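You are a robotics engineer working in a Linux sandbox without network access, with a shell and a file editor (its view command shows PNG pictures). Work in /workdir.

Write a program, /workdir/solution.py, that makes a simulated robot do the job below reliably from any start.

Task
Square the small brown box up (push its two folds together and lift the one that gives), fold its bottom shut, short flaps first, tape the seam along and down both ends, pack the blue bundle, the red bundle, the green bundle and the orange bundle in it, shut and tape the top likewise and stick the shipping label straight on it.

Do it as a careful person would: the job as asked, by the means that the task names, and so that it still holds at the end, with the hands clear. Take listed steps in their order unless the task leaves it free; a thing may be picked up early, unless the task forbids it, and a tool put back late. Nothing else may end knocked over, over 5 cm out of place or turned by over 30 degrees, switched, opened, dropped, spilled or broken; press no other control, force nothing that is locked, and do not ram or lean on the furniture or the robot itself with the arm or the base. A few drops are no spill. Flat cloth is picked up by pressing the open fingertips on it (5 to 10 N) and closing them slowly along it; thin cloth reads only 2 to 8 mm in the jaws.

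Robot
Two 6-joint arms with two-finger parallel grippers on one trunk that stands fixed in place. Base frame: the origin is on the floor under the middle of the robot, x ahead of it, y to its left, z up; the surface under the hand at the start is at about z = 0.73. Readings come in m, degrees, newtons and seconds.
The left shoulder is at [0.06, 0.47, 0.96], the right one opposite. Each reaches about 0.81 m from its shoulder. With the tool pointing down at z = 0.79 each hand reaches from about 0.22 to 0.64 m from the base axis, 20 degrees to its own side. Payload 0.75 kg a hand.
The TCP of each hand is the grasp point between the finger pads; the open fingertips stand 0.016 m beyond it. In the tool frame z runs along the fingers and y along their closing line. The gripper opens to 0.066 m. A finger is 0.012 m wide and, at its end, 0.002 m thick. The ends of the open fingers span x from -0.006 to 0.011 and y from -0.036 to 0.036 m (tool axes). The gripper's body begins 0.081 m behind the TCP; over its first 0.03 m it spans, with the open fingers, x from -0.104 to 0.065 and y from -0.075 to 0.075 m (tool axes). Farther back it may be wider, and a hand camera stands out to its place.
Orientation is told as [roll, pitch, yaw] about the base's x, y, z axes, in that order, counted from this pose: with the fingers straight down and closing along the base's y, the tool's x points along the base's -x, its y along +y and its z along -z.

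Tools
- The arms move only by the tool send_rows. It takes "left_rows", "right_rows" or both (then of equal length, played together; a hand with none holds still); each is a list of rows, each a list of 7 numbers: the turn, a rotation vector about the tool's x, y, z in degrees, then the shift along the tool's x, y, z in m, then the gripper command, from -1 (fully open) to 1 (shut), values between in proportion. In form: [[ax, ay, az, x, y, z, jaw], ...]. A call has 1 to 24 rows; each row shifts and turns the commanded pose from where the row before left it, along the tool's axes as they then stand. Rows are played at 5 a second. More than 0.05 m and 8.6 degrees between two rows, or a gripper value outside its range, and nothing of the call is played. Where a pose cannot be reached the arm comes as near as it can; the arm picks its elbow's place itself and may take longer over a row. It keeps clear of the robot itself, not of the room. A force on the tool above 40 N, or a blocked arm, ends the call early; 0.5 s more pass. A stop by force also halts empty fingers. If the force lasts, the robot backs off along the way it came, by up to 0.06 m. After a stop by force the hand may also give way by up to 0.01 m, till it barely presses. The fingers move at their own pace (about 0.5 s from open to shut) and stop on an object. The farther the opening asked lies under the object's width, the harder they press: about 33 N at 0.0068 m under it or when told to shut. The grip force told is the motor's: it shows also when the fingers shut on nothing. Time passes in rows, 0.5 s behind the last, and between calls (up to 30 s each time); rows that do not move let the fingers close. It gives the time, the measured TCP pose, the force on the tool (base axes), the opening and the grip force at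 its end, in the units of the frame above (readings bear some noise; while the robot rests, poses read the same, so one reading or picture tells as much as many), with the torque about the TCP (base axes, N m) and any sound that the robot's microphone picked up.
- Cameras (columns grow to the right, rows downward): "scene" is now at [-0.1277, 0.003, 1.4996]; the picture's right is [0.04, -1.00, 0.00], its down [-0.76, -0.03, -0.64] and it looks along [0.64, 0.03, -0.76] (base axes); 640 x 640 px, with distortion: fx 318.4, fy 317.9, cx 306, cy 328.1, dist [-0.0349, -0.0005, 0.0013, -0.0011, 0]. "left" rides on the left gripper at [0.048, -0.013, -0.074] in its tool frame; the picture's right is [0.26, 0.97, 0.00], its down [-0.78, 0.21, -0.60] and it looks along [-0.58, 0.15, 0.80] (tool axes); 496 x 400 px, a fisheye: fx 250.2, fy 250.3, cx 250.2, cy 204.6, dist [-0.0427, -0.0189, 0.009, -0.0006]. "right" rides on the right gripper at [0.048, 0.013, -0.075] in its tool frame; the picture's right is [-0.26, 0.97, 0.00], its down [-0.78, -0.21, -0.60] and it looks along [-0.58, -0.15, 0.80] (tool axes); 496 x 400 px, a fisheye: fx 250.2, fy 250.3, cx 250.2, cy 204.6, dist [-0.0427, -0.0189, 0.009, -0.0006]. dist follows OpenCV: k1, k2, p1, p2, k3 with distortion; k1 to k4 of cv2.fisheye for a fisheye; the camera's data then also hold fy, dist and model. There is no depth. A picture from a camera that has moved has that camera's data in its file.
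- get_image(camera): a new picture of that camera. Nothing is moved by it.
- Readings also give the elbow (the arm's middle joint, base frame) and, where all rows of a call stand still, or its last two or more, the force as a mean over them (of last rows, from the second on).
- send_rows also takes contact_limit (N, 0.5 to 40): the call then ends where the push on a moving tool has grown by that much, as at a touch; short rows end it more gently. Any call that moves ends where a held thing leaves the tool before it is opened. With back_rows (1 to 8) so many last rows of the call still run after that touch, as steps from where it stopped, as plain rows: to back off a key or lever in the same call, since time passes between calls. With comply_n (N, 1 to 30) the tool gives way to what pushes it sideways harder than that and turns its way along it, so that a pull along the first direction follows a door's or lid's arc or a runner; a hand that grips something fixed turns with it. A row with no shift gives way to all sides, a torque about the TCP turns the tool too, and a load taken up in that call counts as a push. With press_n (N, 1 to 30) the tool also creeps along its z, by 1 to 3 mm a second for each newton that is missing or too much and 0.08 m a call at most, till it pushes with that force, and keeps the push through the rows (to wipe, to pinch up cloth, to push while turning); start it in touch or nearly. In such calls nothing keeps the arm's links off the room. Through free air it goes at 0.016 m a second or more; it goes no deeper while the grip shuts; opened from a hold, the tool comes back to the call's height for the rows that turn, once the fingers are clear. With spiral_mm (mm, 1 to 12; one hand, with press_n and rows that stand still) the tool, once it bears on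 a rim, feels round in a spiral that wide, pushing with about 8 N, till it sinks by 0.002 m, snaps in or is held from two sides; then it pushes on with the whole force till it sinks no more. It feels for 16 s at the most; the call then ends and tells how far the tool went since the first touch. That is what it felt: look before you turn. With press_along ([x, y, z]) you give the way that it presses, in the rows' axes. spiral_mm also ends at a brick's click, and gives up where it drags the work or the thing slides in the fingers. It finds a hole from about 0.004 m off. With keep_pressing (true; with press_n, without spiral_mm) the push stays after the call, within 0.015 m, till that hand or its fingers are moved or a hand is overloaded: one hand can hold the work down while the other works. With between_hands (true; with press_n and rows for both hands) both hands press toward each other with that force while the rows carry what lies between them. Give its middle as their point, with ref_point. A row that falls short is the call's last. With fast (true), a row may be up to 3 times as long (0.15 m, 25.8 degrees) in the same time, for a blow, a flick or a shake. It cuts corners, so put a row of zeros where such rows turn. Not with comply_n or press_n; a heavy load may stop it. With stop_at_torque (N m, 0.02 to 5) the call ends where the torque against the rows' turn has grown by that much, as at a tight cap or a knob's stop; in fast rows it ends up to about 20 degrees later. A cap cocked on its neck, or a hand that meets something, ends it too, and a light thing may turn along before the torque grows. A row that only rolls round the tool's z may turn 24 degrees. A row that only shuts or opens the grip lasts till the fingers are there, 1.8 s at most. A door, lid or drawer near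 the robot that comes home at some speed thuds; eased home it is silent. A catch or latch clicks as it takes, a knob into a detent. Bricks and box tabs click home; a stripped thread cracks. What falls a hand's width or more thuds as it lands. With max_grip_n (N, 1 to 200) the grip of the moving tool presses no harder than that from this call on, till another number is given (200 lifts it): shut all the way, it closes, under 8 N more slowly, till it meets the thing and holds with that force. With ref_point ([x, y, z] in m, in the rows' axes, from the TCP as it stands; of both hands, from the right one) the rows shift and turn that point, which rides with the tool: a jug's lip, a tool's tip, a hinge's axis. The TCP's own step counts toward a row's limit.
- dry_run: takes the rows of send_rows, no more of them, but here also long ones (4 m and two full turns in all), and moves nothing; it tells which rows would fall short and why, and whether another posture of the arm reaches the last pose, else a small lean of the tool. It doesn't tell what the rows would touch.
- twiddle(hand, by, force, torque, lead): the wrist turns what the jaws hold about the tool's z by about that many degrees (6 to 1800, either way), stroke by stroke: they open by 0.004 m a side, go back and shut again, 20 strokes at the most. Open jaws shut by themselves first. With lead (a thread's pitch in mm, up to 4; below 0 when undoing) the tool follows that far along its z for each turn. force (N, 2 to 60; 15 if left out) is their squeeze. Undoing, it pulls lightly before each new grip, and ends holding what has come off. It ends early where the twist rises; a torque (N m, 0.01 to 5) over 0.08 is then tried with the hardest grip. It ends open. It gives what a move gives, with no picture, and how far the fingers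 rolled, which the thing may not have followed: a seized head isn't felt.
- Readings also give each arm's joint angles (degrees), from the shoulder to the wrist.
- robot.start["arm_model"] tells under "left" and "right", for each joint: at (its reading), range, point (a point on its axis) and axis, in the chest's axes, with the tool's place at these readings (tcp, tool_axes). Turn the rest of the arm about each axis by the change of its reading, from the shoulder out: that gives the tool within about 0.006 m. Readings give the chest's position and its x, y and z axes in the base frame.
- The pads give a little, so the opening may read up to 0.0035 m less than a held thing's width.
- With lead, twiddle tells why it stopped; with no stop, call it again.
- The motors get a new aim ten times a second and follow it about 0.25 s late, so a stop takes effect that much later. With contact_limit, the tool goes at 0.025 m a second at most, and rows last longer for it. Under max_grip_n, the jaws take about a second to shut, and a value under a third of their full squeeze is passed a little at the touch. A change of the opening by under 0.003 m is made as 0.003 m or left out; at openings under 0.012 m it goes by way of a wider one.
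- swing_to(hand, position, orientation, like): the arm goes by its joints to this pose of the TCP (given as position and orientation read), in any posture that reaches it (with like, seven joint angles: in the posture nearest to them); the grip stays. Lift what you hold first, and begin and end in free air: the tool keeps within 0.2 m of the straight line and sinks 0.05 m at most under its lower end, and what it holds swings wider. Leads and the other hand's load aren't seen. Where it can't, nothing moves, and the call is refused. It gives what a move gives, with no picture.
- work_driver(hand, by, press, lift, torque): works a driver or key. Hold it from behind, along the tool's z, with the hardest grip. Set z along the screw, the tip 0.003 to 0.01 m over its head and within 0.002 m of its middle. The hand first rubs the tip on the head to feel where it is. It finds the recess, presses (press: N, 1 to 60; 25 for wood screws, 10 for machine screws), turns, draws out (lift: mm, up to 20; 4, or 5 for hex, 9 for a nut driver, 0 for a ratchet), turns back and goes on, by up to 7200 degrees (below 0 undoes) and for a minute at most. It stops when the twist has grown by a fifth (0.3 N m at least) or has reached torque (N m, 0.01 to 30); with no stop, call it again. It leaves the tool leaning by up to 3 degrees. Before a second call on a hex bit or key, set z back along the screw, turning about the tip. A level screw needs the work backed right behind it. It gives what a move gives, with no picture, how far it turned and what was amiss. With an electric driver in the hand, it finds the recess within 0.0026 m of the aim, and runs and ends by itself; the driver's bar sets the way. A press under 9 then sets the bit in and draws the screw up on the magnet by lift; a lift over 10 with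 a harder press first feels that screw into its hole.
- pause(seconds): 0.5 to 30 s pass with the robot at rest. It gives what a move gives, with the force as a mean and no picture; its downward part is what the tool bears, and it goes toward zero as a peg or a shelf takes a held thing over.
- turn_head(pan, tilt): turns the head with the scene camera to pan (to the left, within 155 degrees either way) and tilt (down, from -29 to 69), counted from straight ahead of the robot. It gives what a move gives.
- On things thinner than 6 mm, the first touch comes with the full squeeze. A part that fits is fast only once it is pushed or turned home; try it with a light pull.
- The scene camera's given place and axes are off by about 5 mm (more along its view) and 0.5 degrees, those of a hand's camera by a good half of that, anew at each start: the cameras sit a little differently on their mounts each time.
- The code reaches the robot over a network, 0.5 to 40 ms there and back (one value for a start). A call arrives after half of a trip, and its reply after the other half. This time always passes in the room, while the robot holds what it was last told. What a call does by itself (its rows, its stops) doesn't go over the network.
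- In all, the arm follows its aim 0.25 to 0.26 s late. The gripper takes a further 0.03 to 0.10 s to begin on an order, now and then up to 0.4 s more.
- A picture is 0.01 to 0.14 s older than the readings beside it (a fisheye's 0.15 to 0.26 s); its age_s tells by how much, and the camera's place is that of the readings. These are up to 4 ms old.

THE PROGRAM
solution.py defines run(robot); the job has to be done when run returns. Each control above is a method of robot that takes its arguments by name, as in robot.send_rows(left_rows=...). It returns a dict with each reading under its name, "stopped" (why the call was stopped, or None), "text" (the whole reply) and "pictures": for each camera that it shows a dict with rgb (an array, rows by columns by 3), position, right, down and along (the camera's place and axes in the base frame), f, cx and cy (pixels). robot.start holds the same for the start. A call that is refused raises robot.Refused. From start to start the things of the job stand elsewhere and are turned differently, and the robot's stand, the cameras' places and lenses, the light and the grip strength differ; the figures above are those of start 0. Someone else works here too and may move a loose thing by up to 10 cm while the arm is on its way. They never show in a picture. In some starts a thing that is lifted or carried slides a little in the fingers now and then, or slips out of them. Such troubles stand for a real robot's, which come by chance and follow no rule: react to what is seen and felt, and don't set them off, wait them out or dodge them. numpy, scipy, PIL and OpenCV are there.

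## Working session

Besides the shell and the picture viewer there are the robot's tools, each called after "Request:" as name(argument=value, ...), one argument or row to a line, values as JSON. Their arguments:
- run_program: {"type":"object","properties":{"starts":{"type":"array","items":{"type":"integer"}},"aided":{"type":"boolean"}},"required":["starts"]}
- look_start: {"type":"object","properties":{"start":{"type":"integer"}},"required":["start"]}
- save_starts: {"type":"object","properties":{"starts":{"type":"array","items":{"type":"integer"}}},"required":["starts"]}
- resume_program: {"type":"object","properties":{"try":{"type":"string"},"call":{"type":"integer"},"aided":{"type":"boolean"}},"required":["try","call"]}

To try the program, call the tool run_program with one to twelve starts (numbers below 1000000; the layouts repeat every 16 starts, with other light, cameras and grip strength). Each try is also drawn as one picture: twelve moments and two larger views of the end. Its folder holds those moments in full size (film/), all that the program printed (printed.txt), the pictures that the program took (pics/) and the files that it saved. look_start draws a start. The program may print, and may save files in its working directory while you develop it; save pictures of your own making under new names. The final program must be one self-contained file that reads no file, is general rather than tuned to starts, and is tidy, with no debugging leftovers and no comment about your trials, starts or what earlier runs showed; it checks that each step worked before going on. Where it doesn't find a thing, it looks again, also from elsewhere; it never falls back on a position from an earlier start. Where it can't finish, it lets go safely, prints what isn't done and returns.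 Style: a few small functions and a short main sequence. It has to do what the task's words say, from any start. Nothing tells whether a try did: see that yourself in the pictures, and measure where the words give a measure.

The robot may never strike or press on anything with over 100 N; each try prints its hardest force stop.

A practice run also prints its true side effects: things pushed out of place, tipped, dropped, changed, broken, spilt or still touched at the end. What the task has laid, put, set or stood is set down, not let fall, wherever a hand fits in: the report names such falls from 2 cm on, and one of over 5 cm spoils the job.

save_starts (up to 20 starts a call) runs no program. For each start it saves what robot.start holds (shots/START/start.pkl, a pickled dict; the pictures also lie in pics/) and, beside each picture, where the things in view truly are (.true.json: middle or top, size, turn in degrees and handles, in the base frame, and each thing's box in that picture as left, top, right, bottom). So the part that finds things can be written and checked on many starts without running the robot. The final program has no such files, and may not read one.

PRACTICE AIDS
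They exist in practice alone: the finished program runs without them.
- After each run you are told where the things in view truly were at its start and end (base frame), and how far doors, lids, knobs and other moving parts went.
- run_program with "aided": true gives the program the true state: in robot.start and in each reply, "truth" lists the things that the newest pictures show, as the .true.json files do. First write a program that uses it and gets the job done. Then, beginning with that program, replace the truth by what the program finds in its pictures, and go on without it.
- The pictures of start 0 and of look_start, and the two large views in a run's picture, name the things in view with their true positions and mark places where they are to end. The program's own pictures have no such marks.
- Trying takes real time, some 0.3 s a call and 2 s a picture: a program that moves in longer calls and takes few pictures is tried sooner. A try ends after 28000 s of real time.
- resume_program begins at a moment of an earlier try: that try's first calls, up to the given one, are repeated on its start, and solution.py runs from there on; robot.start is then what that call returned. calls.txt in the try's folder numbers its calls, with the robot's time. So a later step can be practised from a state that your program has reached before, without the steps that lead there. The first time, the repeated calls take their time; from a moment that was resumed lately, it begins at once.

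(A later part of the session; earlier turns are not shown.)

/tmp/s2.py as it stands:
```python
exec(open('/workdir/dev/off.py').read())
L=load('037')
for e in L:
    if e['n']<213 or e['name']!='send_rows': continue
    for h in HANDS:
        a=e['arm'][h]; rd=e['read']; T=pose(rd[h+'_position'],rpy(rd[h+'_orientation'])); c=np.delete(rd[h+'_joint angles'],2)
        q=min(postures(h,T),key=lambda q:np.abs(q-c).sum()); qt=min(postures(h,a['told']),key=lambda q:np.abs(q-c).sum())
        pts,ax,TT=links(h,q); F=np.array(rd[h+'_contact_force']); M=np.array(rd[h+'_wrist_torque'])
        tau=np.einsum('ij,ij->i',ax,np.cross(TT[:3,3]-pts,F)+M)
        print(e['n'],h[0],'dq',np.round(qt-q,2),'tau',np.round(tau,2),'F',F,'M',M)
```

```bash
cd /workdir && sed -n 1,300p dev/s2.py
```

```text
TUBE = HINGE[LONG] + FLAP
STRAIGHT, FOLDED, SHUT = (0,) * 4, (90, 90, 53, 53), (90,) * 4


def resting(x, y, az, tilt, depth, lift=0.0):
    """The box on the table, its upper end tilted toward the robot; depth is from its middle to its lower end."""
    t = np.radians(tilt)
    return pose([x, y, TABLE + lift + (HALF[1] + CARD) * abs(np.sin(t)) + depth * np.cos(t)], rot(Z, az) @ rot(X, -tilt))


def smooth(way):
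    return [along(way, s) for s in np.arange(0, len(way) - 0.9, 1 / 3)]


def carry(rig, way, squeeze=0.0, weight=0.0, speed=0.1):
    """Takes the box, which both hands hold, through the poses of the way."""
    grips = {h: inv(way[0]) @ rig.goal(h) for h in HANDS}
    for A, B in zip(way, way[1:]):
        for h in HANDS:
            rig.arm[h].load = squeeze * SIDE[h] * B[:3, 0] + weight / 2 * Z * (B is not way[-1])
        slow = near(A, B, 0.02, 1)
        rig.move(speed=0.025 if slow else speed, **{h: [T @ grips[h] for T in smooth([A, B])[1:]] for h in HANDS})


def pinch(h, lean, turn=0):
    """The fingers on either face of a short flap, the hand leaning away from the robot by this much."""
    return pose([-SIDE[h] * (HALF[0] + CARD / 2), 0, 0.123], rot(X, lean) @ aim(-Z, x=Y) @ rot(Z, turn))


def stand_up_ways(T, goal):
    depth, y = goal[2, 3] - TABLE, max((T[1, 3] + goal[1, 3]) / 2, -0.05)
    half = resting(0.42, y, 90, 45, depth)
    first = [T, shifted(T, 0.01 * Z), resting(T[0, 3], y, 90, 68, depth, 0.01), shifted(half, 0.01 * Z), half]
    second = [half, shifted(half, 0.01 * Z), resting(0.4, y, 90, 22, depth, 0.01),
              resting(goal[0, 3], y, (90 + heading(goal)) / 2, 0, depth, 0.012), shifted(goal, 0.012 * Z), goal]
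    return first, second


def tip_up(rig, seen, goal):
    """Takes the lying box by its short flaps and stands it on its far end, with a new grip half way."""
    def planner(T):
        first, second = stand_up_ways(T, goal)
        return {h: easiest(h, ([T @ pinch(h, 52) @ pose(-0.06 * Z)] + [B @ pinch(h, 52) for B in first] + [B @ pinch(h, lean) for B in second + [shifted(goal, 0.03 * Z)]]
                               for lean in (-10, 0, 12, 24))) for h in HANDS}
    rig.grip(left=-1, right=-1)
    ways = reach_for_box(rig, seen, planner)
    first, second = stand_up_ways(seen.box.T, goal)
    expect(seen, T=goal, opening=90)
    expect(seen, T=resting(0.44, first[-1][1, 3], 90, 0, TUBE), opening=90)
    rig.move(speed=0.06, **{h: way[1] for h, way in ways.items()})
    rig.grip(left=1, right=1)
    carry(rig, first)
    for h, way in ways.items():
        rig.grip(**{h: 0.3})
        rig.move(**{h: way[len(first) + 1]})
        rig.grip(**{h: 1})
    carry(rig, second)
    rig.grip(left=0, right=0)
    rise(rig, 0.045, *HANDS)
    locate(rig, seen)


def stand_up(rig, seen, goal, weight=0.0):
    """Gets the box to stand at the goal, an open end up."""
    if seen.box.T[2, 2] < 0.5:
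        tip_up(rig, seen, goal)
        require(seen.box.T[2, 2] > 0.5, "the box does not stand")
    if not near(seen.box.T, goal, 0.02, 6):
        shift_open_box(rig, seen, goal, weight)
        require(near(seen.box.T, goal, 0.025, 8), "the box is not in its place")


def lifted_way(T, goal, lift):
    return [T] + [shifted(blend(T, goal, s), lift * Z) for s in (0, 0.5, 1)] + [goal]


def open_box_ways(T, goal):
    def course(G):
        return [T @ G @ pose(-0.05 * Z)] + [B @ G for B in lifted_way(T, goal, 0.008)]
    return {h: easiest(h, (course(pinch(h, lean, turn)) for lean in (0, 12, -12, 24, -24) for turn in (0, 180))) for h in HANDS}


def shift_open_box(rig, seen, goal, weight):
    """Takes the standing box by its short flaps and sets it down elsewhere."""
    rig.grip(left=-1, right=-1)
    ways = reach_for_box(rig, seen, lambda T: open_box_ways(T, goal))
    rig.move(speed=0.06, **{h: way[1] for h, way in ways.items()})
    rig.grip(left=1, right=1)
    for share in (0.5, 1):
        expect(seen, T=blend(seen.box.T, goal, share))
    carry(rig, lifted_way(seen.box.T, goal, 0.008), weight=weight, speed=0.08)
    rig.grip(left=0, right=0)
    rise(rig, 0.045, *HANDS)
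    locate(rig, seen)


def hook(h, spot, lean, flip, aside):
    """The outer finger's pad on an end wall, the inner finger beyond that wall's edge."""
    n = -SIDE[h] * X
    return tip(n * (HALF[0] + CARD) + [0, *spot], rot(X, aside) @ aim(leaning(n, lean), y=n * flip), flip * 0.033)


def squeeze_ways(way, choices):
    def course(h, G):
        beside = shifted(G, -0.02 * SIDE[h] * X)
        return [shifted(way[0] @ beside, 0.06 * Z), way[0] @ beside] + [B @ G for B in way] + [way[-1] @ beside, shifted(way[-1] @ beside, 0.08 * Z)]
    return {h: easiest(h, (course(h, G) for G in choices(h))) for h in HANDS}


def squeeze_along(rig, seen, route, choices, force):
    """Holds the box between the hands by its end walls and takes it along the route that begins where it stands."""
    rig.grip(left=-1, right=-1)
    ways = reach_for_box(rig, seen, lambda T: squeeze_ways(route(T), choices))
    way = route(seen.box.T)
    rig.move(**{h: w[1] for h, w in ways.items()})
    rig.settle(*HANDS)
    rig.move(speed=0.03, **{h: w[2] for h, w in ways.items()})
    carry(rig, way[:1] + way, force)
    rig.relax(*HANDS)
    rig.move(speed=0.04, **{h: w[-2] for h, w in ways.items()})
    rig.move(**{h: w[-1] for h, w in ways.items()})
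    locate(rig, seen)


def sliding_hooks(h):
    return (hook(h, (0, LID - 0.022), 32, flip, aside) for aside in (0, -12, 12, -24) for flip in (1, -1))


def tipping_hooks(h):
    return (hook(h, (0.058, 0.02), 54, flip, -55) for flip in (-SIDE[h], SIDE[h]))


def tipping_way(T):
    way = [resting(T[0, 3] + (0.45 - T[0, 3]) * s, T[1, 3], heading(T), -90 * s, TUBE, 0.015) for s in np.linspace(0, 1, 4)]
    return [T] + way + [shifted(way[-1], -0.015 * Z)]


def lay_down(rig, seen):
    """Slides the box before the robot and lays it on its side, the taped end away from the robot."""
    goal = resting(0.4, -0.01, 90, 0, TUBE)
    if seen.box.T[2, 2] > 0.5 and not near(seen.box.T, goal, 0.03, 10):
        for share in (0.5, 1):
            expect(seen, T=blend(seen.box.T, goal, share))
        squeeze_along(rig, seen, lambda T: lifted_way(T, goal, 0.004), sliding_hooks, 7)
        require(near(seen.box.T, goal, 0.03, 10), "the box is not in its place")
    if seen.box.T[2, 2] > 0.5:
        expect(seen, T=tipping_way(seen.box.T)[-1] @ pose(R=rot(X, 180)), upper=STRAIGHT, lower=SHUT)
        squeeze_along(rig, seen, tipping_way, tipping_hooks, 10)
        require(seen.box.T[2, 2] < 0.5, "the box still stands")


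FLAP_MOMENT = (0.29, 0.42)
OVER_FOLD = [(a, lean, 0.043, out) for a, lean, out in ((-8, 20, 0.062), (5, 25, 0.062), (12, 25, 0.062), (20, 28, 0.062), (30, 30, 0.062), (45, 33, 0.06),
                                                        (65, 35, 0.056), (90, 33, 0.05), (110, 24, 0.047), (125, 15, 0.045), (140, 9, 0.043), (155, 4, 0.042))]
SHORT_FOLD = [(a, lean, 0.034, 0.062) for a, lean in ((-10, 20), (5, 22), (12, 24), (20, 26), (30, 28), (45, 32), (62, 36))] + [
    (75, 36, 0.025, 0.056), (86, 36, 0.016, 0.052), (98, 36, 0.012, 0.05)]
SPAN_FOLD = [(a, lean, 0.066, 0.062) for a, lean in ((-10, 20), (5, 22), (12, 24), (20, 25), (30, 25), (45, 22), (62, 16), (75, 12), (86, 9), (95, 7))]
LONG_FOLD = [(a, lean, 0.034, 0.06) for a, lean in ((-10, 15), (3, 20), (10, 23), (18, 26), (28, 28), (38, 32), (50, 36), (62, 40))] + [
    (70, 40, 0.025, 0.056), (80, 38, 0.016, 0.052), (88, 36, 0.012, 0.05), (97, 36, 0.012, 0.05)]


def asides(along_hinge=0.0):
    return [(flip, aside, along_hinge) for aside in (0, 10, -10, 20, -20, 30, -30) for flip in (1, -1)]


class Fold:
    """A hand's way of folding an upper flap in with its outer finger's pad.

    Each step tells the flap's angle, the hand's lean, its opening and how far from the hinge it presses; each choice
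    tells which finger does it, how far the hand leans aside and where along the hinge it is."""

    def __init__(self, kind, side, steps, choices, yaw=0.0):
        self.kind, self.side, self.steps, self.choices, self.yaw = kind, side, steps, choices, yaw

    def pose(self, angle, lean, opening, out, flip, aside, along_hinge):
        n = self.side * np.eye(3)[self.kind]
        hinge = n * (HALF[self.kind] + CARD / 2) + Z * HINGE[self.kind] + along_hinge * np.cross(Z, n)
        R = rot(Z, self.yaw) @ rot(n, aside) @ aim(leaning(n, lean), y=n * flip)
        return tip(hinge + out * -leaning(-n, angle) - CARD / 2 * leaning(n, 90 - angle), R, flip * opening / 2)

    def plan(self, h, T):
        ways = ([T @ self.pose(*step, *choice) for step in self.steps] for choice in self.choices)
        self.way, self.out = easiest(h, ([shifted(way[0], 0.04 * Z)] + way for way in ways)), self.side * T[:3, self.kind]
        return self.way


def begin_folds(rig, seen, **folds):
    rig.grip(**{h: jaw_for(fold.steps[0][2]) for h, fold in folds.items()})
    reach_for_box(rig, seen, lambda T: {h: fold.plan(h, T) for h, fold in folds.items()})


def push_flaps(rig, stages, **folds):
    """Takes the flaps through these steps of their folds."""
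    for i in stages:
        for h, fold in folds.items():
            angle, _, opening, out = fold.steps[i]
            rig.arm[h].jaw = jaw_for(opening)
            rig.arm[h].load = FLAP_MOMENT[fold.kind] / out * np.clip(angle / 15, 0, 1) * leaning(fold.out, 90 - angle)
        rig.move(speed=0.05, **{h: fold.way[i + 1] for h, fold in folds.items()})
        require(all(near(rig.pose(h), rig.goal(h), 0.03, 10) for h in folds), "a flap is stuck")
        if angle < 80:
            rig.insist(*folds, gain=0.5)


def let_flaps_set(rig, seen):
    """Keeps the long flaps down till their creases have given."""
    seen.taped = False
    expect(seen, upper=FOLDED)
    rig.call("pause", seconds=15)
    rise(rig, 0.08, *HANDS)
    require(locate(rig, seen).upper.min() > 35, "a flap has stayed open")


def shut_bottom(rig, seen):
    """Bends the short flaps far into the empty box, so that they stay down, and folds the long ones over them."""
    if seen.box.upper[2:].max() < 15:
        folds = {h: Fold(SHORT, -SIDE[h], OVER_FOLD, [(1, -14, -0.012), (-1, 14, 0.012)]) for h in HANDS}
        begin_folds(rig, seen, **folds)
        seen.box = seen.box.but(upper=(92, 92, 0, 0))
        push_flaps(rig, range(len(OVER_FOLD)), **folds)
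        rig.call("pause", seconds=20)
        rig.relax(*HANDS)
        rig.move(speed=0.08, **{h: fold.way[-2:6:-1] for h, fold in folds.items()})
        locate(rig, seen)
    folds = {h: Fold(LONG, SIDE[h], LONG_FOLD, asides()) for h in HANDS}
    begin_folds(rig, seen, **folds)
    push_flaps(rig, range(len(LONG_FOLD)), **folds)
    let_flaps_set(rig, seen)


SPANNER = Fold(SHORT, -1, SPAN_FOLD, [(1, 0, -0.03)], 11)


def span(rig, T):
    """Slides the open right hand along the seam till it has a fingertip on each short flap."""
    R, arm = rot(Z, SPANNER.yaw) @ aim(-Z, y=-X), rig.arm["right"]
    level_hand = tip([0, 0.035, HINGE[SHORT] - 0.007], R)
    leant = tip(at(level_hand, [0.003, 0.033, 0.016]) + 0.002 * Z, rot(Y, -7) @ R, 0.033)
    arm.trim, arm.load = np.zeros(6), 3 * T[:3, 0] - 4.5 * Z
    for _ in range(4):
        rig.move(speed=0.02, right=T @ leant)
        miss = (rig.pose("right") - rig.goal("right"))[:3, 3] @ T[:3, 0]
        if abs(miss) < 0.002:
            break
        arm.load = arm.load - np.clip(miss / 0.003, -2, 2) * T[:3, 0]
    arm.load = -9 * Z
    rig.move(speed=0.02, right=T @ level_hand)


def shut_top(rig, seen):
    """The right hand keeps both short flaps down while the far long flap goes over them; then the near one follows."""
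    folds = {"left": Fold(SHORT, 1, SHORT_FOLD, [(1, 0, -0.04)]), "right": SPANNER}
    begin_folds(rig, seen, **folds)
    push_flaps(rig, range(len(SHORT_FOLD)), **folds)
    span(rig, seen.box.T)
    folds = {"left": Fold(LONG, -1, LONG_FOLD, [(1, -15, 0.07)]), "right": Fold(LONG, 1, LONG_FOLD, asides(0.05))}
    for h, fold in folds.items():
        rise(rig, 0.1, h)
        rig.arm[h].jaw = jaw_for(LONG_FOLD[0][2])
        rig.enter(h, fold.plan(h, seen.box.T))
        push_flaps(rig, range(8), **{h: fold})
    push_flaps(rig, range(8, len(LONG_FOLD)), **folds)
    let_flaps_set(rig, seen)


ROLLER = np.array([0.140, -0.050, 0])
GUN_GRIP = pose([-0.046, -0.017, -0.004], rot(Y, -45) @ rot(Z, 180) @ DOWN)
GUN_HELD = pose([0.039, -0.021, 0.038], aim([0.782, 0, -0.623], y=-Y))
STROKE = {  # the roller's x and z, the gun's tilt, the push along x and z, the speed
    "approach": [(-0.17, 0.07, 15, 0, 0, 0.06), (-0.17, -0.01, -10, 0, 0, 0.06), (-0.15, -0.046, -10, 0, 0, 0.06)],
    "first tail": [(-0.128, -0.046, -10, 8, 0, 0.008), (-0.128, -0.04, -10, 9, 0, 0.008), (-0.128, -0.026, -10, 9, 0, 0.03)],
    "first edge": [(-0.128, -0.002, -10, 9, 0, 0.03)],
    "first half": [(-0.134, -0.002, -10, 0, 0, 0.008), (-0.134, 0.024, -5, 0, 0, 0.04), (-0.102, 0.024, 5, 0, 0, 0.04),
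                   (-0.102, 0.0115, 5, 0, -10, 0.01), (-0.102, 0.024, 5, 0, 0, 0.02), (-0.08, 0.024, 5, 0, 0, 0.04),
                   (-0.08, 0.0115, 5, 0, -10, 0.01), (0.0, 0.0115, 5, 1, -10, 0.04)],
    "second half": [(0.05, 0.0115, 15, 1, -10, 0.04), (0.108, 0.0115, 15, 1, -10, 0.04)],
    "second edge": [(0.11, 0.02, 20, 0, 0, 0.01), (0.136, 0.018, 56, 0, 0, 0.04), (0.134, 0.0, 64, 0, 0, 0.04),
                    (0.128, 0.0, 66, -8, 0, 0.005), (0.128, -0.01, 66, -9, -1, 0.03)],
    "second tail": [(0.128, -0.028, 66, -9, -1, 0.03)],
    "cut": [(0.128, -0.028, 58, -9, -1, 0.04), (0.132, -0.028, 50, -9, -1, 0.04), (0.138, -0.03, 42, -7, 0, 0.04)],
    "leave": [(0.15, -0.03, 44, 0, 0, 0.02), (0.17, -0.03, 40, 0, 0, 0.04), (0.17, 0.06, 25, 0, 0, 0.06)]}


def gun_at(T, x, z, tilt):
    """The gun with its roller over the seam, x from the middle and z over the lid, leaning ahead by tilt."""
    R = rot(Y, tilt) @ np.column_stack([-Z, -X, Y])
    return T @ pose([x, -0.004, LID + z] - R @ ROLLER, R)


def gun_way(gun, grip):
    """The right hand's way down to the lying gun; it comes in nearly level, to keep the wrist bent."""
    def way(turn):
        T = gun @ pose(grip[:3, 3], rot(Z, turn) @ grip[:3, :3])
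        return [pose(T[:3, 3] + height * Z, rot(gun[:3, 1], -pitch) @ T[:3, :3]) for height, pitch in ((0.21, 30), (0.08, 0), (0, 0))]
    return easiest("right", map(way, (0, 3, -3, 6, -6)), 4)


def take_gun(rig, seen):
```

```bash
cd /workdir && sed -n 300,570p dev/s2.py
```

```text
def take_gun(rig, seen):
    """Picks the gun up; tells its pose in the hand."""
    rig.grip(right=-1)
    for _ in range(3):
        way = gun_way(seen.gun, GUN_GRIP)
        rig.enter("right", way)
        rig.move(right=way[1])
        gun, share = find_gun(look(rig, "right", "scene"), seen.gun)
        print('   hover gun', round(share, 2))
        if share > 0.35 and near(gun, seen.gun, 0.015, 6):
            T, seen.gun = shifted(way[2], at(gun, GUN_GRIP[:3, 3]) - way[2][:3, 3]), gun
            seen.borrowed.setdefault("gun", gun)
            rig.move(speed=0.06, right=T)
            rig.settle("right")
            rig.grip(right=1)
            require(0.015 < rig.opening("right") < 0.026, "the tape gun was missed")
            rig.arm["right"].load, rig.arm["right"].home = 4 * Z, gun_way(seen.borrowed["gun"], inv(GUN_HELD))
            rig.move(speed=0.05, right=shifted(T, 0.09 * Z))
            return gun_in_hand(rig, seen)
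        park(rig, "right")
        seen.gun = seek(rig, "tape gun", find_gun, right=SURVEY)
    raise Failed("the tape gun does not stay in its place")


def gun_in_hand(rig, seen):
    """The gun's pose in the right hand, from its red parts."""
    def held(p):
        return pose([p[0], 0, p[1]], rot(Y, p[2])) @ GUN_HELD @ pose(GUN_GRIP[:3, 3], rot(Z, p[3])) @ pose(p[4] * Y - GUN_GRIP[:3, 3])
    views, T = look(rig, "right", "scene"), rig.pose("right")
    p, share = fit(lambda p: placed(T @ held(p), HANDLE + HUB), np.zeros(5), [0.006, 0.006, 5, 3, 0.001], views, "red", (30, 20, 10, 5, 3))
    print('gun', rig.n, np.round(p*[1e3,1e3,1,1,1e3],1), round(share,2))
    rig.arm["right"].held, rig.arm["right"].home = at(held(p), rim(GUN)), gun_way(seen.borrowed["gun"], inv(held(p)))
    return held(p)


def astride_way(T):
    return [T @ tip([0.085, 0, LID + z], aim(leaning(X, 25), x=X)) for z in (0.08, -0.002)]


def beside_way(T):
    def way(flip, aside):
        R = rot(Y, aside) @ aim(leaning(-Y, 27), y=flip * Y)
        return [T @ tip([x, -0.07, LID + z], R) for x, z in ((0.085, 0.04), (0.05, 0.02), (0.05, 0))]
    return easiest("left", (way(flip, aside) for aside in (10, 15, 20) for flip in (-1, 1)))


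def stroke_way(T, held):
    return [gun_at(T, *p[:3]) @ inv(held) for part in STROKE.values() for p in part[::2]]


def taping_place(seen, depth):
    """Where the box stands best for the gun: both ends in reach, well on the table and clear of the label's feeder."""
    def room(T):
        way, taken = stroke_way(T, GUN_HELD), [(pose(), HALF + CARD)]
        if depth < TUBE:
            way.append(shifted(T @ SPANNER.pose(*SPAN_FOLD[0], *SPANNER.choices[0]), 0.04 * Z))
            taken.append((pose(-0.15 * X), [0.04, 0.03]))
        wrists = np.array([at(G, -HAND_LENGTH * Z) for G in way])
        return min(0.604 - np.linalg.norm(wrists - shoulder("right"), axis=1).max(), wrists[:, 0].min() + 0.075,
                   0.67 - np.linalg.norm((T[:3, 3] - shoulder("left"))[:2]), at(T, HALF[0] * X)[0] - seen.table[0], spacing(feeder, placed(T, taken)))
    feeder = rim(placed(seen.label, FEEDER))
    return max((resting(*p, 0, depth) for p in corners(np.arange(0.34, 0.43, 0.01), np.arange(-0.09, 0.01, 0.01), range(139, 156, 3))), key=room)


def roll(rig, T, held, *parts):
    """Leads the roller through parts of the stroke, on a wall as much farther as the gun gives; tells what was heard in each."""
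    sounds, give = [], np.zeros(3)
    for part in parts:
        rig.heard = ""
        for x, z, tilt, ahead, up, speed in STROKE[part]:
            give = give * (abs(ahead) > 5)
            rig.arm["right"].load = T[:3, :3] @ [ahead, 0, up]
            rig.move(speed=speed, spin=20, right=gun_at(T @ pose(give), x, z, tilt) @ inv(held))
            miss = (rig.pose("right") - rig.goal("right"))[:3, 3] @ T[:3, :3]
            require(np.linalg.norm(miss) < 0.04, "the roller has caught")
            give = np.clip(give + miss * [0.7, -0.7, 0], -0.016, 0.016)
            if part == "cut" and "snap" in rig.heard:
                break
        sounds.append(rig.heard)
    return sounds


def run_tape(rig, seen, held):
    """Runs the gun up one end, along the seam and down the other end, while the left hand keeps the flaps shut.

    Tells whether the tape was heard to come off the roll all the way without a break."""
    rig.grip(left=-1)
    ways = reach_for_box(rig, seen, lambda T: {"right": stroke_way(T, held), "left": astride_way(T)})
    T, held = seen.box.T, gun_in_hand(rig, seen)
    rig.arm["left"].load = -13 * Z
    rig.move(speed=0.05, left=ways["left"][1])
    roll(rig, T, held, "approach")
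    rig.settle("right")
    sounds = roll(rig, T, held, "first tail", "first edge", "first half")
    rise(rig, 0.05, "left")
    rig.arm["left"].jaw = 0.8
    rig.move(speed=0.06, left=beside_way(T))
    rig.arm["left"].load = -15 * Z
    rig.move(left=rig.goal("left"))
    sounds += roll(rig, T, held, "second half", "second edge", "second tail", "cut", "leave")
    rise(rig, 0.06, "left")
    park(rig, "left")
    rig.move(right=gun_at(T, 0.0, 0.08, 10) @ inv(held))
    print('   laid', sounds)
    return all("rip" in sound for sound in sounds[:5]) and "snap" not in "".join(sounds[1:5])


def return_gun(rig, seen):
    """Lays the gun back where it was borrowed; if it has slipped from the hand, it is picked up again first."""
    if "gun" in seen.borrowed:
        (gun_in_hand if rig.arm["right"].home else take_gun)(rig, seen)
        put_back(rig, "right")
        seen.gun = seen.borrowed.pop("gun")
        park(rig, "right")


def tape_seam(rig, seen):
    if not seen.taped:
        held = take_gun(rig, seen)
        expect(seen, upper=SHUT)
        seen.taped = run_tape(rig, seen, held) or run_tape(rig, seen, held)
        return_gun(rig, seen)
    seen.taped &= locate(rig, seen).upper.min() > 75
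    require(seen.taped, "the tape has not taken all along")


FLOOR = CARD / 2 - HINGE[SHORT]
SLOTS = ((-0.074, 15), (-0.052, 11), (0.074, -15), (0.008, 0))


def in_box(T, x, z, lean=0.0, yaw=0.0):
    """A bundle across the box, the middle of its foot at x, its lowest edge z over the floor, its top leaning to the left."""
    R = rot(Y, lean) @ rot(Z, 90 + yaw)
    return T @ pose([x, 0, FLOOR + z + BUNDLE[1] / 2 * abs(np.sin(np.radians(lean)))] + R @ [0, 0, BUNDLE[2] / 2], R)


def stow_way(T, grip, x, lean):
    """In between the flaps slantwise, then across and down into its place."""
    def way(yaw):
        poses = [(0.01, 0.21, 0, yaw), (0.01, 0.15, 0, yaw), (0.01, 0.145, 0, 0), (0.01, 0.11, 0, 0)]
        poses += [(0.01 + 0.35 * x, 0.012, 0.4 * lean, 0), (x, 0.008, lean, 0), (x, -0.003, lean, 0)]
        return [in_box(T, *p) @ grip for p in poses]
    return easiest("left", map(way, (-50, 50)))


def bundle_in_hand(rig, colour):
    """How the left hand holds a bundle, from the outline of its cover."""
    def bundle(p):
        return pose([p[0], 0, p[1]], rot(Y, p[2])) @ inv(BUNDLE_GRIP)
    views, T = look(rig, "scene"), rig.pose("left")
    side = np.sign(at(BUNDLE_GRIP @ inv(T), views[0].T[:3, 3])[1])
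    cover = [(pose([0, side * 0.0155, 0]), BUNDLE * [0.5, 0.01, 0.48])]
    p, share = fit(lambda p: placed(T @ bundle(p), cover), np.zeros(3), [0.006, 0.006, 8], views, colour, (12, 8, 5, 3, 2))
    print('   in hand', colour, np.round(p*[1e3,1e3,1],1), round(share,2))
    return inv(bundle(p)) if share > 0.5 else BUNDLE_GRIP


def pack(rig, seen, colour, slot):
    """Stands a bundle in the box; a far one is first brought nearer, so that it can be taken squarely."""
    if colour not in seen.bundles:
        return
    if abs(grasp_way(seen.bundles[colour])[1][2, 1]) > 0.05:
        move_aside(rig, seen, colour, [(level(seen.box.T), [0.2, 0.17])])
    take_bundle(rig, seen, colour)
    rig.arm["left"].load = 2.5 * Z
    rig.move(speed=0.08, left=rig.arm["left"].home[0])
    reach_for_box(rig, seen, lambda T: {"left": stow_way(T, BUNDLE_GRIP, *slot)})
    grip = note_bundle(rig, seen.bundles[colour], bundle_in_hand(rig, colour))
    require(near(grip, BUNDLE_GRIP, 0.02, 12), "the bundle has slid in the fingers")
    for T in stow_way(seen.box.T, grip, *slot):
        rig.move(speed=0.06, left=T)
        require(near(rig.pose("left"), T, 0.018, 6), "the bundle does not go in")
    del seen.bundles[colour]
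    release(rig, "left")
    rise(rig, 0.09, "left")
    look(rig, "left")
    locate(rig, seen)


LABEL_PLACE = pose([0, 0.042, LID])


def label_way(label):
    """The right hand's way on to the label's free end, and off the feeder with it."""
    def way(flip):
        T = label @ tip([0.014 - 0.057, 0, -0.003], aim(leaning(-X, 70), x=flip * Y))
        return [shifted(T, label[:3, :3] @ d) for d in ([-0.04, 0, 0.01], [0, 0, 0], [-0.03, 0, 0.015], [-0.06, 0, 0.03], [-0.09, 0, 0.06], [-0.09, 0, 0.15])]
    return easiest("right", map(way, (1, -1)))


def laying_way(T, flip):
    """The right hand lowers the label on the lid, its far end first."""
    def hold(chord):
        R = aim(leaning(-X, 60), x=flip * Y)
        end = [0.057, 0, 0.003] + rot(Y, chord) @ [-0.113, 0, 0]
        return T @ LABEL_PLACE @ tip(end + 0.014 * R[:, 2] + 0.007 * (1 - chord / 40) * Z, R)
    return [shifted(hold(40), 0.03 * Z)] + [hold(chord) for chord in (40, 30, 20, 10, 5)]


def dab_way(label, x, R):
    return [label @ tip([x, 0, z], R) for z in (0.03, 0)]


def take_label(rig, seen):
    """Peels the label off its feeder; tells which way round the hand holds it."""
    rig.grip(left=1, right=jaw_for(0.024))
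    for _ in range(3):
        way = label_way(seen.label)
        rig.enter("right", way)
        label, share = find_label(look(rig, "scene", "right"), seen.label)
        print('   hover label', round(share, 2))
        if share > 0.35 and near(label, seen.label, 0.012, 5):
            rig.settle("right")
            rig.move(speed=0.04, right=way[1])
            rig.settle("right")
            rig.grip(right=1)
            rig.move(speed=0.04, right=way[2:])
            rig.arm["right"].held = corners(0, (-0.04, 0.04), 0.12)
            return np.sign(way[1][:3, 0] @ seen.label[:3, 1])
        park(rig, "right")
        seen.label = seek(rig, "label", find_label, right=SURVEY)
    raise Failed("the label does not stay in its place")


def lay_label(rig, seen, flip):
    """Lowers the label on the lid, where the left hand tacks it down before the right one lets go."""
    way = reach_for_box(rig, seen, lambda T: {"right": laying_way(T, flip)})["right"]
    for T in way[1:]:
        rig.move(speed=0.04, right=T)
        rig.settle("right", tries=1)
    T, rig.arm["right"].held = seen.box.T, np.zeros((0, 3))
    press = dab_way(T @ LABEL_PLACE, 0.03, aim(leaning(X, 25), x=X))
    rig.enter("left", press)
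    rig.settle("left")
    rig.arm["left"].load = -8 * Z
    rig.move(speed=0.04, left=press[1])
    rig.grip(right=jaw_for(0.008))
    rig.move(speed=0.03, right=shifted(way[-1], 0.004 * Z - 0.04 * T[:3, 0]))
    rise(rig, 0.08, *HANDS)


def label_on_lid(rig, seen):
    """The label's pose if it lies on the box."""
    place = locate(rig, seen).T @ LABEL_PLACE
    label, share = place_of(look(rig, "scene"), "white", LABEL, place, 0.028, 18, 0.004)
    print('   on lid', round(share, 2), np.round((inv(place) @ label)[:2, 3] * 1000), round(heading(inv(place) @ label), 1))
    return label if share > 0.7 and near(label, place, 0.035, 25) else None


def stick_label(rig, seen):
    """Lays the label on the lid and dabs it down all over."""
    label = label_on_lid(rig, seen)
    if label is None:
        lay_label(rig, seen, take_label(rig, seen))
        label = label_on_lid(rig, seen)
    require(label is not None, "the label is not on the box")
    rig.grip(right=1)
    way = easiest("right", (dab_way(label, 0, aim(leaning(-X, 8), x=flip * Y)) for flip in (1, -1)))
    rig.enter("right", way)
    for x, y in ((0, 0), (-0.025, 0), (-0.047, -0.022), (-0.047, 0.022), (0, 0.025), (0.047, 0.022), (0.047, -0.022), (0, -0.025)):
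        above, on = (shifted(T, label[:3, :3] @ [x, y, 0]) for T in way)
        rig.move(right=above)
        rig.arm["right"].load = -8 * Z
        rig.move(speed=0.05, right=on)
        rise(rig, 0.02, "right")
    label = label_on_lid(rig, seen)
    require(label is not None and abs(heading(inv(seen.box.T) @ label)) < 6, "the label is not straight")
```

```bash
cd /workdir && cat dev/vision.py dev/find.py
```

```text
def ramp(value, low, high):
    return np.clip((value - low) / (high - low), 0, 1)


def warm(r, g, b):
    hue = (g - b) / np.maximum(r - b, 1)
    return (r - b) / (r + 120) * ramp(hue, 0.15, 0.3) * ramp(hue, 1.3, 1.05) * (1 + ramp(g, 225, 255))


LIKENESS = {
    "card": lambda r, g, b: ramp(warm(r, g, b), 0.08, 0.36),
    "orange": lambda r, g, b: ramp(warm(r, g, b), 0.2, 0.48),
    "red": lambda r, g, b: ramp((r - 2 * g + b) / (r + 20), 0.05, 0.45) * (r > b),
    "green": lambda r, g, b: ramp((g - r) / (g + 20), -0.03, 0.2) * (g > b),
    "blue": lambda r, g, b: ramp((b - r) / (b + 20), 0.0, 0.35),
    "white": lambda r, g, b: ramp(cv2.morphologyEx(b, cv2.MORPH_CLOSE, np.ones((5, 5))), 80, 255),
}


class View:
    """A picture with its camera."""

    def __init__(self, name, shot):
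        self.name, self.fisheye, self.dist = name, shot["model"] == "fisheye", np.array(shot["dist"], float)
        self.tone, self.maps = cv2.GaussianBlur(shot["rgb"].astype(np.float32), (0, 0), 0.7), {}
        self.focus, self.centre = np.array([shot["f"], shot["fy"]]), np.array([shot["cx"], shot["cy"]])
        self.T = pose(shot["position"], aim(shot["along"], x=shot["right"]))

    def like(self, colour):
        if colour not in self.maps:
            self.maps[colour] = LIKENESS[colour](*cv2.split(self.tone + 1)).astype(np.float32)
        return self.maps[colour]

    def pixels(self, points, T=None):
        c, k = at(inv(self.T if T is None else T), points), self.dist
        x, y, off = c[..., 0], c[..., 1], np.hypot(c[..., 0], c[..., 1]) + 1e-12
        if self.fisheye:
            t = np.minimum(np.arctan2(off, c[..., 2]), 1.45)
            s = t * np.polyval([*k[3::-1], 1], t * t) / off
            return np.stack([x * s, y * s], -1) * self.focus + self.centre
        u, v = np.array([x, y]) / np.maximum(c[..., 2], 0.5 * off)
        r = u * u + v * v
        s = np.polyval([k[4], k[1], k[0], 1], r) + 2 * (k[2] * v + k[3] * u)
        return np.stack([u * s + k[3] * r, v * s + k[2] * r], -1) * self.focus + self.centre

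    def sample(self, image, points):
        return sample(image, self.pixels(points))


def sample(image, pixels):
    """The image's values at these places; naught outside of it."""
    flat = pixels.reshape(-1, 2).astype(np.float32)
    grid = np.vstack([flat, np.zeros((-len(flat) % 512, 2), np.float32)]).reshape(-1, 512, 2)
    out = cv2.remap(image, grid, None, cv2.INTER_LINEAR).reshape((-1,) + image.shape[2:])
    return out[:len(flat)].reshape(pixels.shape[:-1] + image.shape[2:])


def placed(T, blocks):
    """Shapes are lists of blocks, each a pose and three half sizes."""
    return [(T @ B, half) for B, half in blocks]


def depths(blocks, eye, rays):
    """How far each ray goes till it meets a block."""
    nearest = np.full(len(rays), np.inf)
    for B, half in blocks:
        o, d = at(inv(B), eye), rays @ B[:3, :3] + 1e-12
        middle, reach = (-o / d).T, np.abs(half / d).T
        enter, leave = (middle - reach).max(axis=0), (middle + reach).min(axis=0)
        nearest = np.where((enter < leave) & (enter > 0), np.minimum(nearest, enter), nearest)
    return nearest


def spots(blocks, index, local):
    T = np.array([B for B, _ in blocks])[index]
    return np.einsum("nij,nj->ni", T[:, :3, :3], local) + T[:, :3, 3]


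def ribs(blocks, step):
    """Points along the blocks' edges: the block, the place in it, and the edge's direction."""
    index, local, run = [], [], []
    for i, (B, half) in enumerate(blocks):
        for axis in range(3):
            count = int(2 * half[axis] / step + 0.5)
            if count:
                local.append(np.roll(corners((np.arange(count) + 0.5) * 2 / count - 1, (-1, 1), (-1, 1)), axis, axis=1) * half)
                index += [i] * 4 * count
                run += [B[:3, axis]] * 4 * count
    return np.array(index), np.vstack(local), np.array(run)


def outline(blocks, eye, others=(), step=0.01):
    """The points of the blocks' outline as seen from the eye, each with the direction out of it."""
    index, local, run = ribs(blocks, step)
    rays = spots(blocks, index, local) - eye
    far = np.linalg.norm(rays, axis=1)
    rays, side = rays / far[:, None], np.cross(run, rays)
    side /= np.linalg.norm(side, axis=1, keepdims=True) + 1e-9
    a, b = (depths(blocks, eye, rays + k * side) for k in (3e-4, -3e-4))
    side *= np.where(np.isinf(a), 1, -1)[:, None]
    keep = (np.isinf(a) != np.isinf(b)) & (np.abs(np.minimum(a, b) - far) < 0.01)
    index, local, side, rays, far = (v[keep] for v in (index, local, side, rays, far))
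    keep = np.isinf(depths(blocks, eye, rays + 0.015 * side)) & (depths(others, eye, rays + 0.01 * side) > far)
    return index[keep], local[keep], side[keep]


def edges(view, T, colour, blocks, others, reach):
    """Where, within reach (pixels) of the blocks' outline, the picture steps from the thing's colour to another."""
    index, local, side = outline(blocks, T[:3, 3], others)
    if not len(index):
        return (index, local, local[:, :2], local[:, :2]), 0
    points = spots(blocks, index, local)
    px = view.pixels(points, T)
    normal = view.pixels(points + 0.001 * side, T) - px
    normal /= np.linalg.norm(normal, axis=1, keepdims=True) + 1e-9
    offsets = np.arange(-reach - 5, reach + 5.1, 0.5)
    line = px[:, None] + offsets[:, None] * normal[:, None]
    like, tone = sample(view.like(colour), line), sample(view.tone, line)
    step = convolve1d(like, np.r_[-np.ones(8), 0, np.ones(8)] / 8, axis=1)
    change = np.linalg.norm(np.gradient(tone, axis=1), axis=2)
    score = np.maximum(step, 0) * change * np.exp(-(offsets / reach) ** 2)
    rows, k = np.arange(len(px)), score[:, 10:-10].argmax(axis=1) + 10
    around = k[:, None] + np.arange(-4, 5)
    weights = change[rows[:, None], around] ** 2 + 1e-9
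    target = px + normal * ((offsets[around] * weights).sum(axis=1) / weights.sum(axis=1))[:, None]
    inner, outer = tone[rows, k - 7].max(axis=1), tone[rows, k + 7].max(axis=1)
    shown = (inner > 45) & ((outer > (10 if colour == "white" else 0.6 * inner)) | (np.ptp(tone[rows, k + 7], axis=1) > 10 + 0.3 * outer))
    keep = shown & (step[rows, k] > 0.15)
    return (index[keep], local[keep], normal[keep], target[keep]), shown.sum()


def fit(model, guess, spread, views, colour, reaches, others=(), cameras=None):
    """Adjusts a model's numbers till its outline lies on the pictures' edges; also tells what share of it does."""
    names = sorted({view.name for view in views})
    count, cameras = len(guess), cameras or (lambda p: [view.T for view in views])
    guess, spread = np.r_[guess, [0.4] * len(names)], np.r_[spread, [0.5] * len(names)]
    p = guess

    def misses(p):
        blocks, bleed = model(p[:count]), dict(zip(names, p[count:]))
        return np.concatenate([((view.pixels(spots(blocks, index, local), T) - target) * normal).sum(axis=1) - bleed[view.name]
                               for view, T, (index, local, normal, target) in zip(views, cameras(p[:count]), found)])
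    for reach in reaches:
        blocks = model(p[:count])
        found, shown = zip(*(edges(view, T, colour, blocks, others, reach) for view, T in zip(views, cameras(p[:count]))))
        r = misses(p)
        J = np.column_stack([(misses(p + 0.01 * d) - r) / 0.01 for d in np.diag(spread)])
        for _ in range(3):
            w = 1 / (1 + (4 * r / reach) ** 2) / (0.5 * reach) ** 2
            p = p - spread * np.linalg.solve(J.T @ (w[:, None] * J) + np.eye(len(p)), J.T @ (w * r) + (p - guess) / spread)
            r = misses(p)
    slack = np.concatenate([np.full(len(index), 2.0 if view.fisheye else 1.0) for view, (index, *_) in zip(views, found)])
    return p[:count], np.exp(-(r / slack) ** 2).sum() / max(sum(shown), 25)


def slid(T, x, y, turn):
    """T, shifted on the table and turned about the upright through it."""
    return pose(T[:3, 3] + [x, y, 0], rot(Z, turn) @ T[:3, :3])


def search(view, colour, blocks, T, reach, turn, step):
    """Where near T, on a grid, the blocks' outline parts their colour from the rest best."""
    ticks = np.arange(-int(reach / step), int(reach / step) + 1) * step
    shifts, like, best = corners(ticks, ticks, 0), cv2.blur(view.like(colour), (3, 3)), (-np.inf, T)
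    for angle in np.arange(-turn, turn + 1, 6):
        shape = placed(slid(T, 0, 0, angle), blocks)
        index, local, side = outline(shape, view.T[:3, 3], step=2.5 * step)
        points = spots(shape, index, local) + shifts[:, None]
        score = np.tanh(5 * (view.sample(like, points - step * side) - view.sample(like, points + step * side))).mean(axis=1)
        if score.max() > best[0]:
            best = score.max(), slid(T, *shifts[score.argmax(), :2], angle)
    return best[1]


def place_of(views, colour, blocks, T, reach, turn, step):
    """The pose of a thing that rests on the table near T, and how well it fits."""
    T = search(views[0], colour, blocks, T, reach, turn, step)
    p, share = fit(lambda p: placed(slid(T, *p), blocks), [0, 0, 0], [0.02, 0.02, 8], views, colour, (8, 5, 3, 2))
    return slid(T, *p), share


TABLE, CARD, FLAP = 0.73, 0.0035, 0.082
HALF, HINGE = np.array([0.11, 0.0825]), (0.057, 0.061)
SHORT, LONG = 0, 1
LID, FOLD = HINGE[LONG] + CARD / 2, HALF.sum()
BUNDLE = np.array([0.147, 0.037, 0.1])
COLOURS = ("blue", "red", "green", "orange")
LABEL = [(pose(), np.array([0.057, 0.038, 0.0003]))]
FEEDER = [(pose([0.028, 0, -0.0375]), np.array([0.061, 0.06, 0.0375]))] + LABEL
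HANDLE = [(pose([-0.09, -0.017, 0]), np.array([0.063, *half])) for half in ((0.0105, 0.011), (0.0055, 0.016))]
HUB = [(pose([0.04, 0.01, 0.025], rot(Z, a)), np.array([0.037, 0.0066, 0.001])) for a in range(0, 180, 20)]
GUN = HANDLE + [(pose([0.04, 0.01, 0]), np.array([0.052, 0.052, 0.029])), (pose([0.075, -0.035, 0]), np.array([0.079, 0.028, 0.029]))]
SURVEY = np.array([[-4, -29, 142, 64, 60, 48], [54, 11, 88, 0, 49, -30], [76, 22, 70, -24, 94, 33], [8, 31, 57, 30, 107, -42], PARKED], float)
OVER_BUNDLES = np.array([[-11, -2, 100, 30, 79, -102], [30, 23, 65, -9, 95, -60], [49, 36, 43, -27, 113, 128], PARKED], float)


def panels(opening, upper, lower):
    """The box's walls and flaps as blocks in its own frame."""
    slant, blocks = rot(Z, opening) @ X, []
    for i, (kind, side) in enumerate(((SHORT, 1), (SHORT, -1), (LONG, 1), (LONG, -1))):
        run, centre = ((slant, HALF[0] * X), (-X, HALF[1] * slant))[kind]
        R = aim(Z, y=side * np.cross(run, Z))
        middle = side * centre + R[:, 1] * CARD / 2
        blocks.append((pose(middle, R), np.array([HALF[1 - kind], CARD / 2, HINGE[kind]])))
        for end, flaps in ((1, upper), (-1, lower)):
            F = R @ rot(X, end * flaps[i])
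            blocks.append((pose(middle + end * (HINGE[kind] * Z + FLAP / 2 * F[:, 2]), F), np.array([HALF[1 - kind] - 0.002, CARD / 2, FLAP / 2])))
    return blocks


class Box:
    """The box at rest on the table: the angle between its walls and those of its flaps, in the order +x, -x, +y, -y.

    Its x runs along the seam to the left, its z through the upper end, which faces the robot while the box lies."""

    def __init__(self, T, opening=90.0, upper=(0,) * 4, lower=(0,) * 4):
        self.opening, self.upper, self.lower = opening, np.array(upper, float), np.array(lower, float)
        self.shape = panels(opening, self.upper, self.lower)
        self.T = shifted(T, (TABLE - min(B[2, 3] - np.abs(B[2, :3]) @ half for B, half in placed(T, self.shape))) * Z)
        self.blocks = placed(self.T, self.shape)

    def but(self, **changes):
        return Box(**{"T": self.T, "opening": self.opening, "upper": self.upper, "lower": self.lower, **changes})


def lying(x, y, az=90):
    return pose([x, y, TABLE], rot(Z, az) @ rot(X, -90))


def look(rig, *cameras):
    rig.call("pause", seconds=0.5)
    views = [View(name, rig.call("get_image", camera=name)["pictures"][name]) for name in cameras]
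    for view in views:
        if view.name in HANDS:
            view.q = rig.joints(view.name)
            view.T = rig.pose(view.name) @ rig.mount.setdefault(view.name, inv(rig.reading(view.name)) @ view.T)
        else:
            view.T = rig.mount.setdefault(view.name, view.T)
    return views


def survey(rig, h, stations):
    arm, views = rig.arm[h], []
    for q in stations:
        rig.travel(h, arm.solve(arm.aloft(arm.true(q)), q))
        views += look(rig, h)
    return views


def twist(v):
    return pose(v[:3], turned(np.radians(v[3:])))


def find_box(views, box, reach=0.12, turn=24):
    """The box as it is seen round about where it is thought to be, and what share of its outline fits."""
    def adjusted(T):
        def changed(p):
            return Box(slid(T, *p[:3]), box.opening + p[3], box.upper + p[4:], box.lower)
        spread = [0.02, 0.02, 8] + [1e-3 if box.opening < 5 else 5] * 5
        p, share = fit(lambda p: changed(p).blocks, np.zeros(8), spread, views, "card", (8, 5, 3, 2))
        return changed(p), share
    return max(map(adjusted, (box.T, search(views[0], "card", box.shape, box.T, reach, turn, 0.012))), key=lambda found: found[1])


def calibrate(rig, views, box):
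    """Finds the joints' offsets and the cameras' places from pictures of the flat box, and corrects the views."""
    def settings(p):
        return {"scene": (None, rig.mount["scene"] @ twist(p[3:9])), "left": (p[9:15], rig.mount["left"] @ twist(p[15:21])),
                "right": (p[21:27], rig.mount["right"] @ twist(p[27:33]))}

    def cameras(p):
        now = settings(p)
        return [links(v.name, v.q + now[v.name][0])[2] @ now[v.name][1] if v.name in HANDS else now[v.name][1] for v in views]
    spread = [0.02, 0.02, 4] + [0.004, 0.004, 0.007, 0.5, 0.5, 0.5] + 2 * [1.5, 0.6, 0.6, 4, 3, 4, 0.003, 0.003, 0.003, 0.3, 0.3, 0.3]
    p, share = fit(lambda p: placed(slid(box.T, *p[:3]), box.shape), np.zeros(33), spread, views, "card", (30, 20, 10, 5, 3, 2), cameras=cameras)
    print('   calibrated', round(share, 2))
    require(share >= 0.55, "the flat box was not found")
    for view, T in zip(views, cameras(p)):
        view.T = T
    for name, (offset, mount) in settings(p).items():
        rig.mount[name] = mount
        if name in HANDS:
            rig.arm[name].correct(offset)
    return box.but(T=slid(box.T, *p[:3]))


def plan(z, cell):
    """A level grid over the table's left half."""
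    x, y = np.meshgrid(np.arange(0.15, 0.85, cell), np.arange(-0.1, 0.7, cell), indexing="ij")
    return np.dstack([x, y, np.full(x.shape, z)])


def table_corner(view):
    """The x of the table's near edge and the y of its left edge."""
    grid = plan(TABLE, 0.004)
    grey = view.sample(view.tone[..., 1], grid)
    top = grey > 0.72 * np.percentile(grey[20:, :120], 70)
    near = grid[np.argmax(top[:, 40:125], axis=0), 0, 0]
    left = grid[0, -1 - np.argmax(top[45:160, ::-1], axis=1), 1]
    return np.median(near), np.median(left)


def wires(views):
    """How much of the bindings' fine dark pattern the views show at the height of the bundles' tops."""
    grid, found, told = plan(TABLE + BUNDLE[2], 0.002), 0, 0.1
    for view in views:
        tone = view.sample(view.tone, grid)
        grey = tone.max(axis=2)
        paper = cv2.morphologyEx(grey, cv2.MORPH_CLOSE, np.ones((5, 5)))
        seen = view.sample(cv2.erode(cv2.dilate(view.tone.max(axis=2), np.ones((9, 9))), np.ones((13, 13))), grid) > 80
        trust = seen * ((view.T[2, 3] - grid[..., 2]) / np.linalg.norm(grid - view.T[:3, 3], axis=2)) ** 3
        found = found + trust * ramp((paper - grey) / (paper + 20), 0.01, 0.12) * ramp(tone.min(axis=2) / (grey + 1), 0.65, 0.8) * (paper > 90)
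        told = told + trust
    return (found / told).astype(np.float32)


def frame(half, step):
    """Points just inside of a rectangle and just outside of it."""
    ticks = np.array([[a, b] for t in np.linspace(-0.85, 0.85, 5) for a, b in ((t, 1), (t, -1), (1, t), (-1, t))])
    return np.array([ticks * (half - step), ticks * (half + step)])


def likely_bundles(views, pattern, middle, reach, turns, step):
    """For each colour the best score on a grid of poses, and that pose."""
    ticks = np.arange(-reach, reach + step / 2, step)
    places, pattern = middle + corners(ticks, ticks, 0), cv2.GaussianBlur(pattern, (0, 0), step / 0.004)
    colours = [np.dstack([view.like(colour) for colour in COLOURS]) for view in views]
    face = np.insert(frame(BUNDLE[::2] / 2, max(step, 0.004)), 1, 0, axis=2)
    rows, rim = corners(np.linspace(-0.07, 0.07, 15), (-0.012, 0, 0.012), 0), np.insert(frame(BUNDLE[:2] / 2, 0.003 + step / 2)[1], 2, 0, axis=1)
    scores = []
    for R in (rot(Z, turn) for turn in turns):
        on, off = (sample(pattern, ((places[:, None] + p @ R.T)[..., 1::-1] - [-0.1, 0.15]) / 0.002).mean(axis=1) for p in (rows, rim))
        covers = 0
        for view, like in zip(views, colours):
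            near = places + np.sign((view.T[:3, 3] - places) @ R[:, 1])[:, None] * R[:, 1] * BUNDLE[1] / 2
            covers = covers + np.tanh(3 * -np.diff(view.sample(like, near[:, None, None] + face @ R.T), axis=1)[:, 0]).mean(axis=1)
        scores.append((0.15 + on - 0.7 * off)[:, None] * np.maximum(covers / len(views) + 0.05, 0))
    best = [np.unravel_index(s.argmax(), s.shape) + (s.max(),) for s in np.moveaxis(scores, 2, 0)]
    return {colour: (pose(places[j], rot(Z, turns[i])), score) for colour, (i, j, score) in zip(COLOURS, best)}


def bundle_near(views, pattern, colour, T):
    for reach, turn, step in ((0.02, 3, 0.004), (0.0045, 1, 0.0015)):
        T, score = likely_bundles(views, pattern, T[:3, 3], reach, heading(T) + turn * np.arange(-4, 5), step)[colour]
    return T, score


def find_bundles(views, colours):
    """The poses of these bundles, where they stand on the table, each with its score."""
    pattern = wires(views)
    rough = likely_bundles(views, pattern, np.array([0.5, 0.3, TABLE + BUNDLE[2] / 2]), 0.3, np.arange(0, 180, 12), 0.012)
    return {colour: bundle_near(views, pattern, colour, rough[colour][0]) for colour in colours}


def find_label(views, near=None):
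    """The label on its feeder; its x points from the free end to the other."""
    return place_of(views, "white", LABEL, *((pose([0.48, -0.32, 0.805]), 0.2, 42) if near is None else (near, 0.12, 24)), 0.008)


def find_gun(views, near=None):
    return place_of(views, "red", HANDLE + HUB, *((pose([0.46, -0.45, 0.759]), 0.2, 60) if near is None else (near, 0.12, 30)), 0.008)
```

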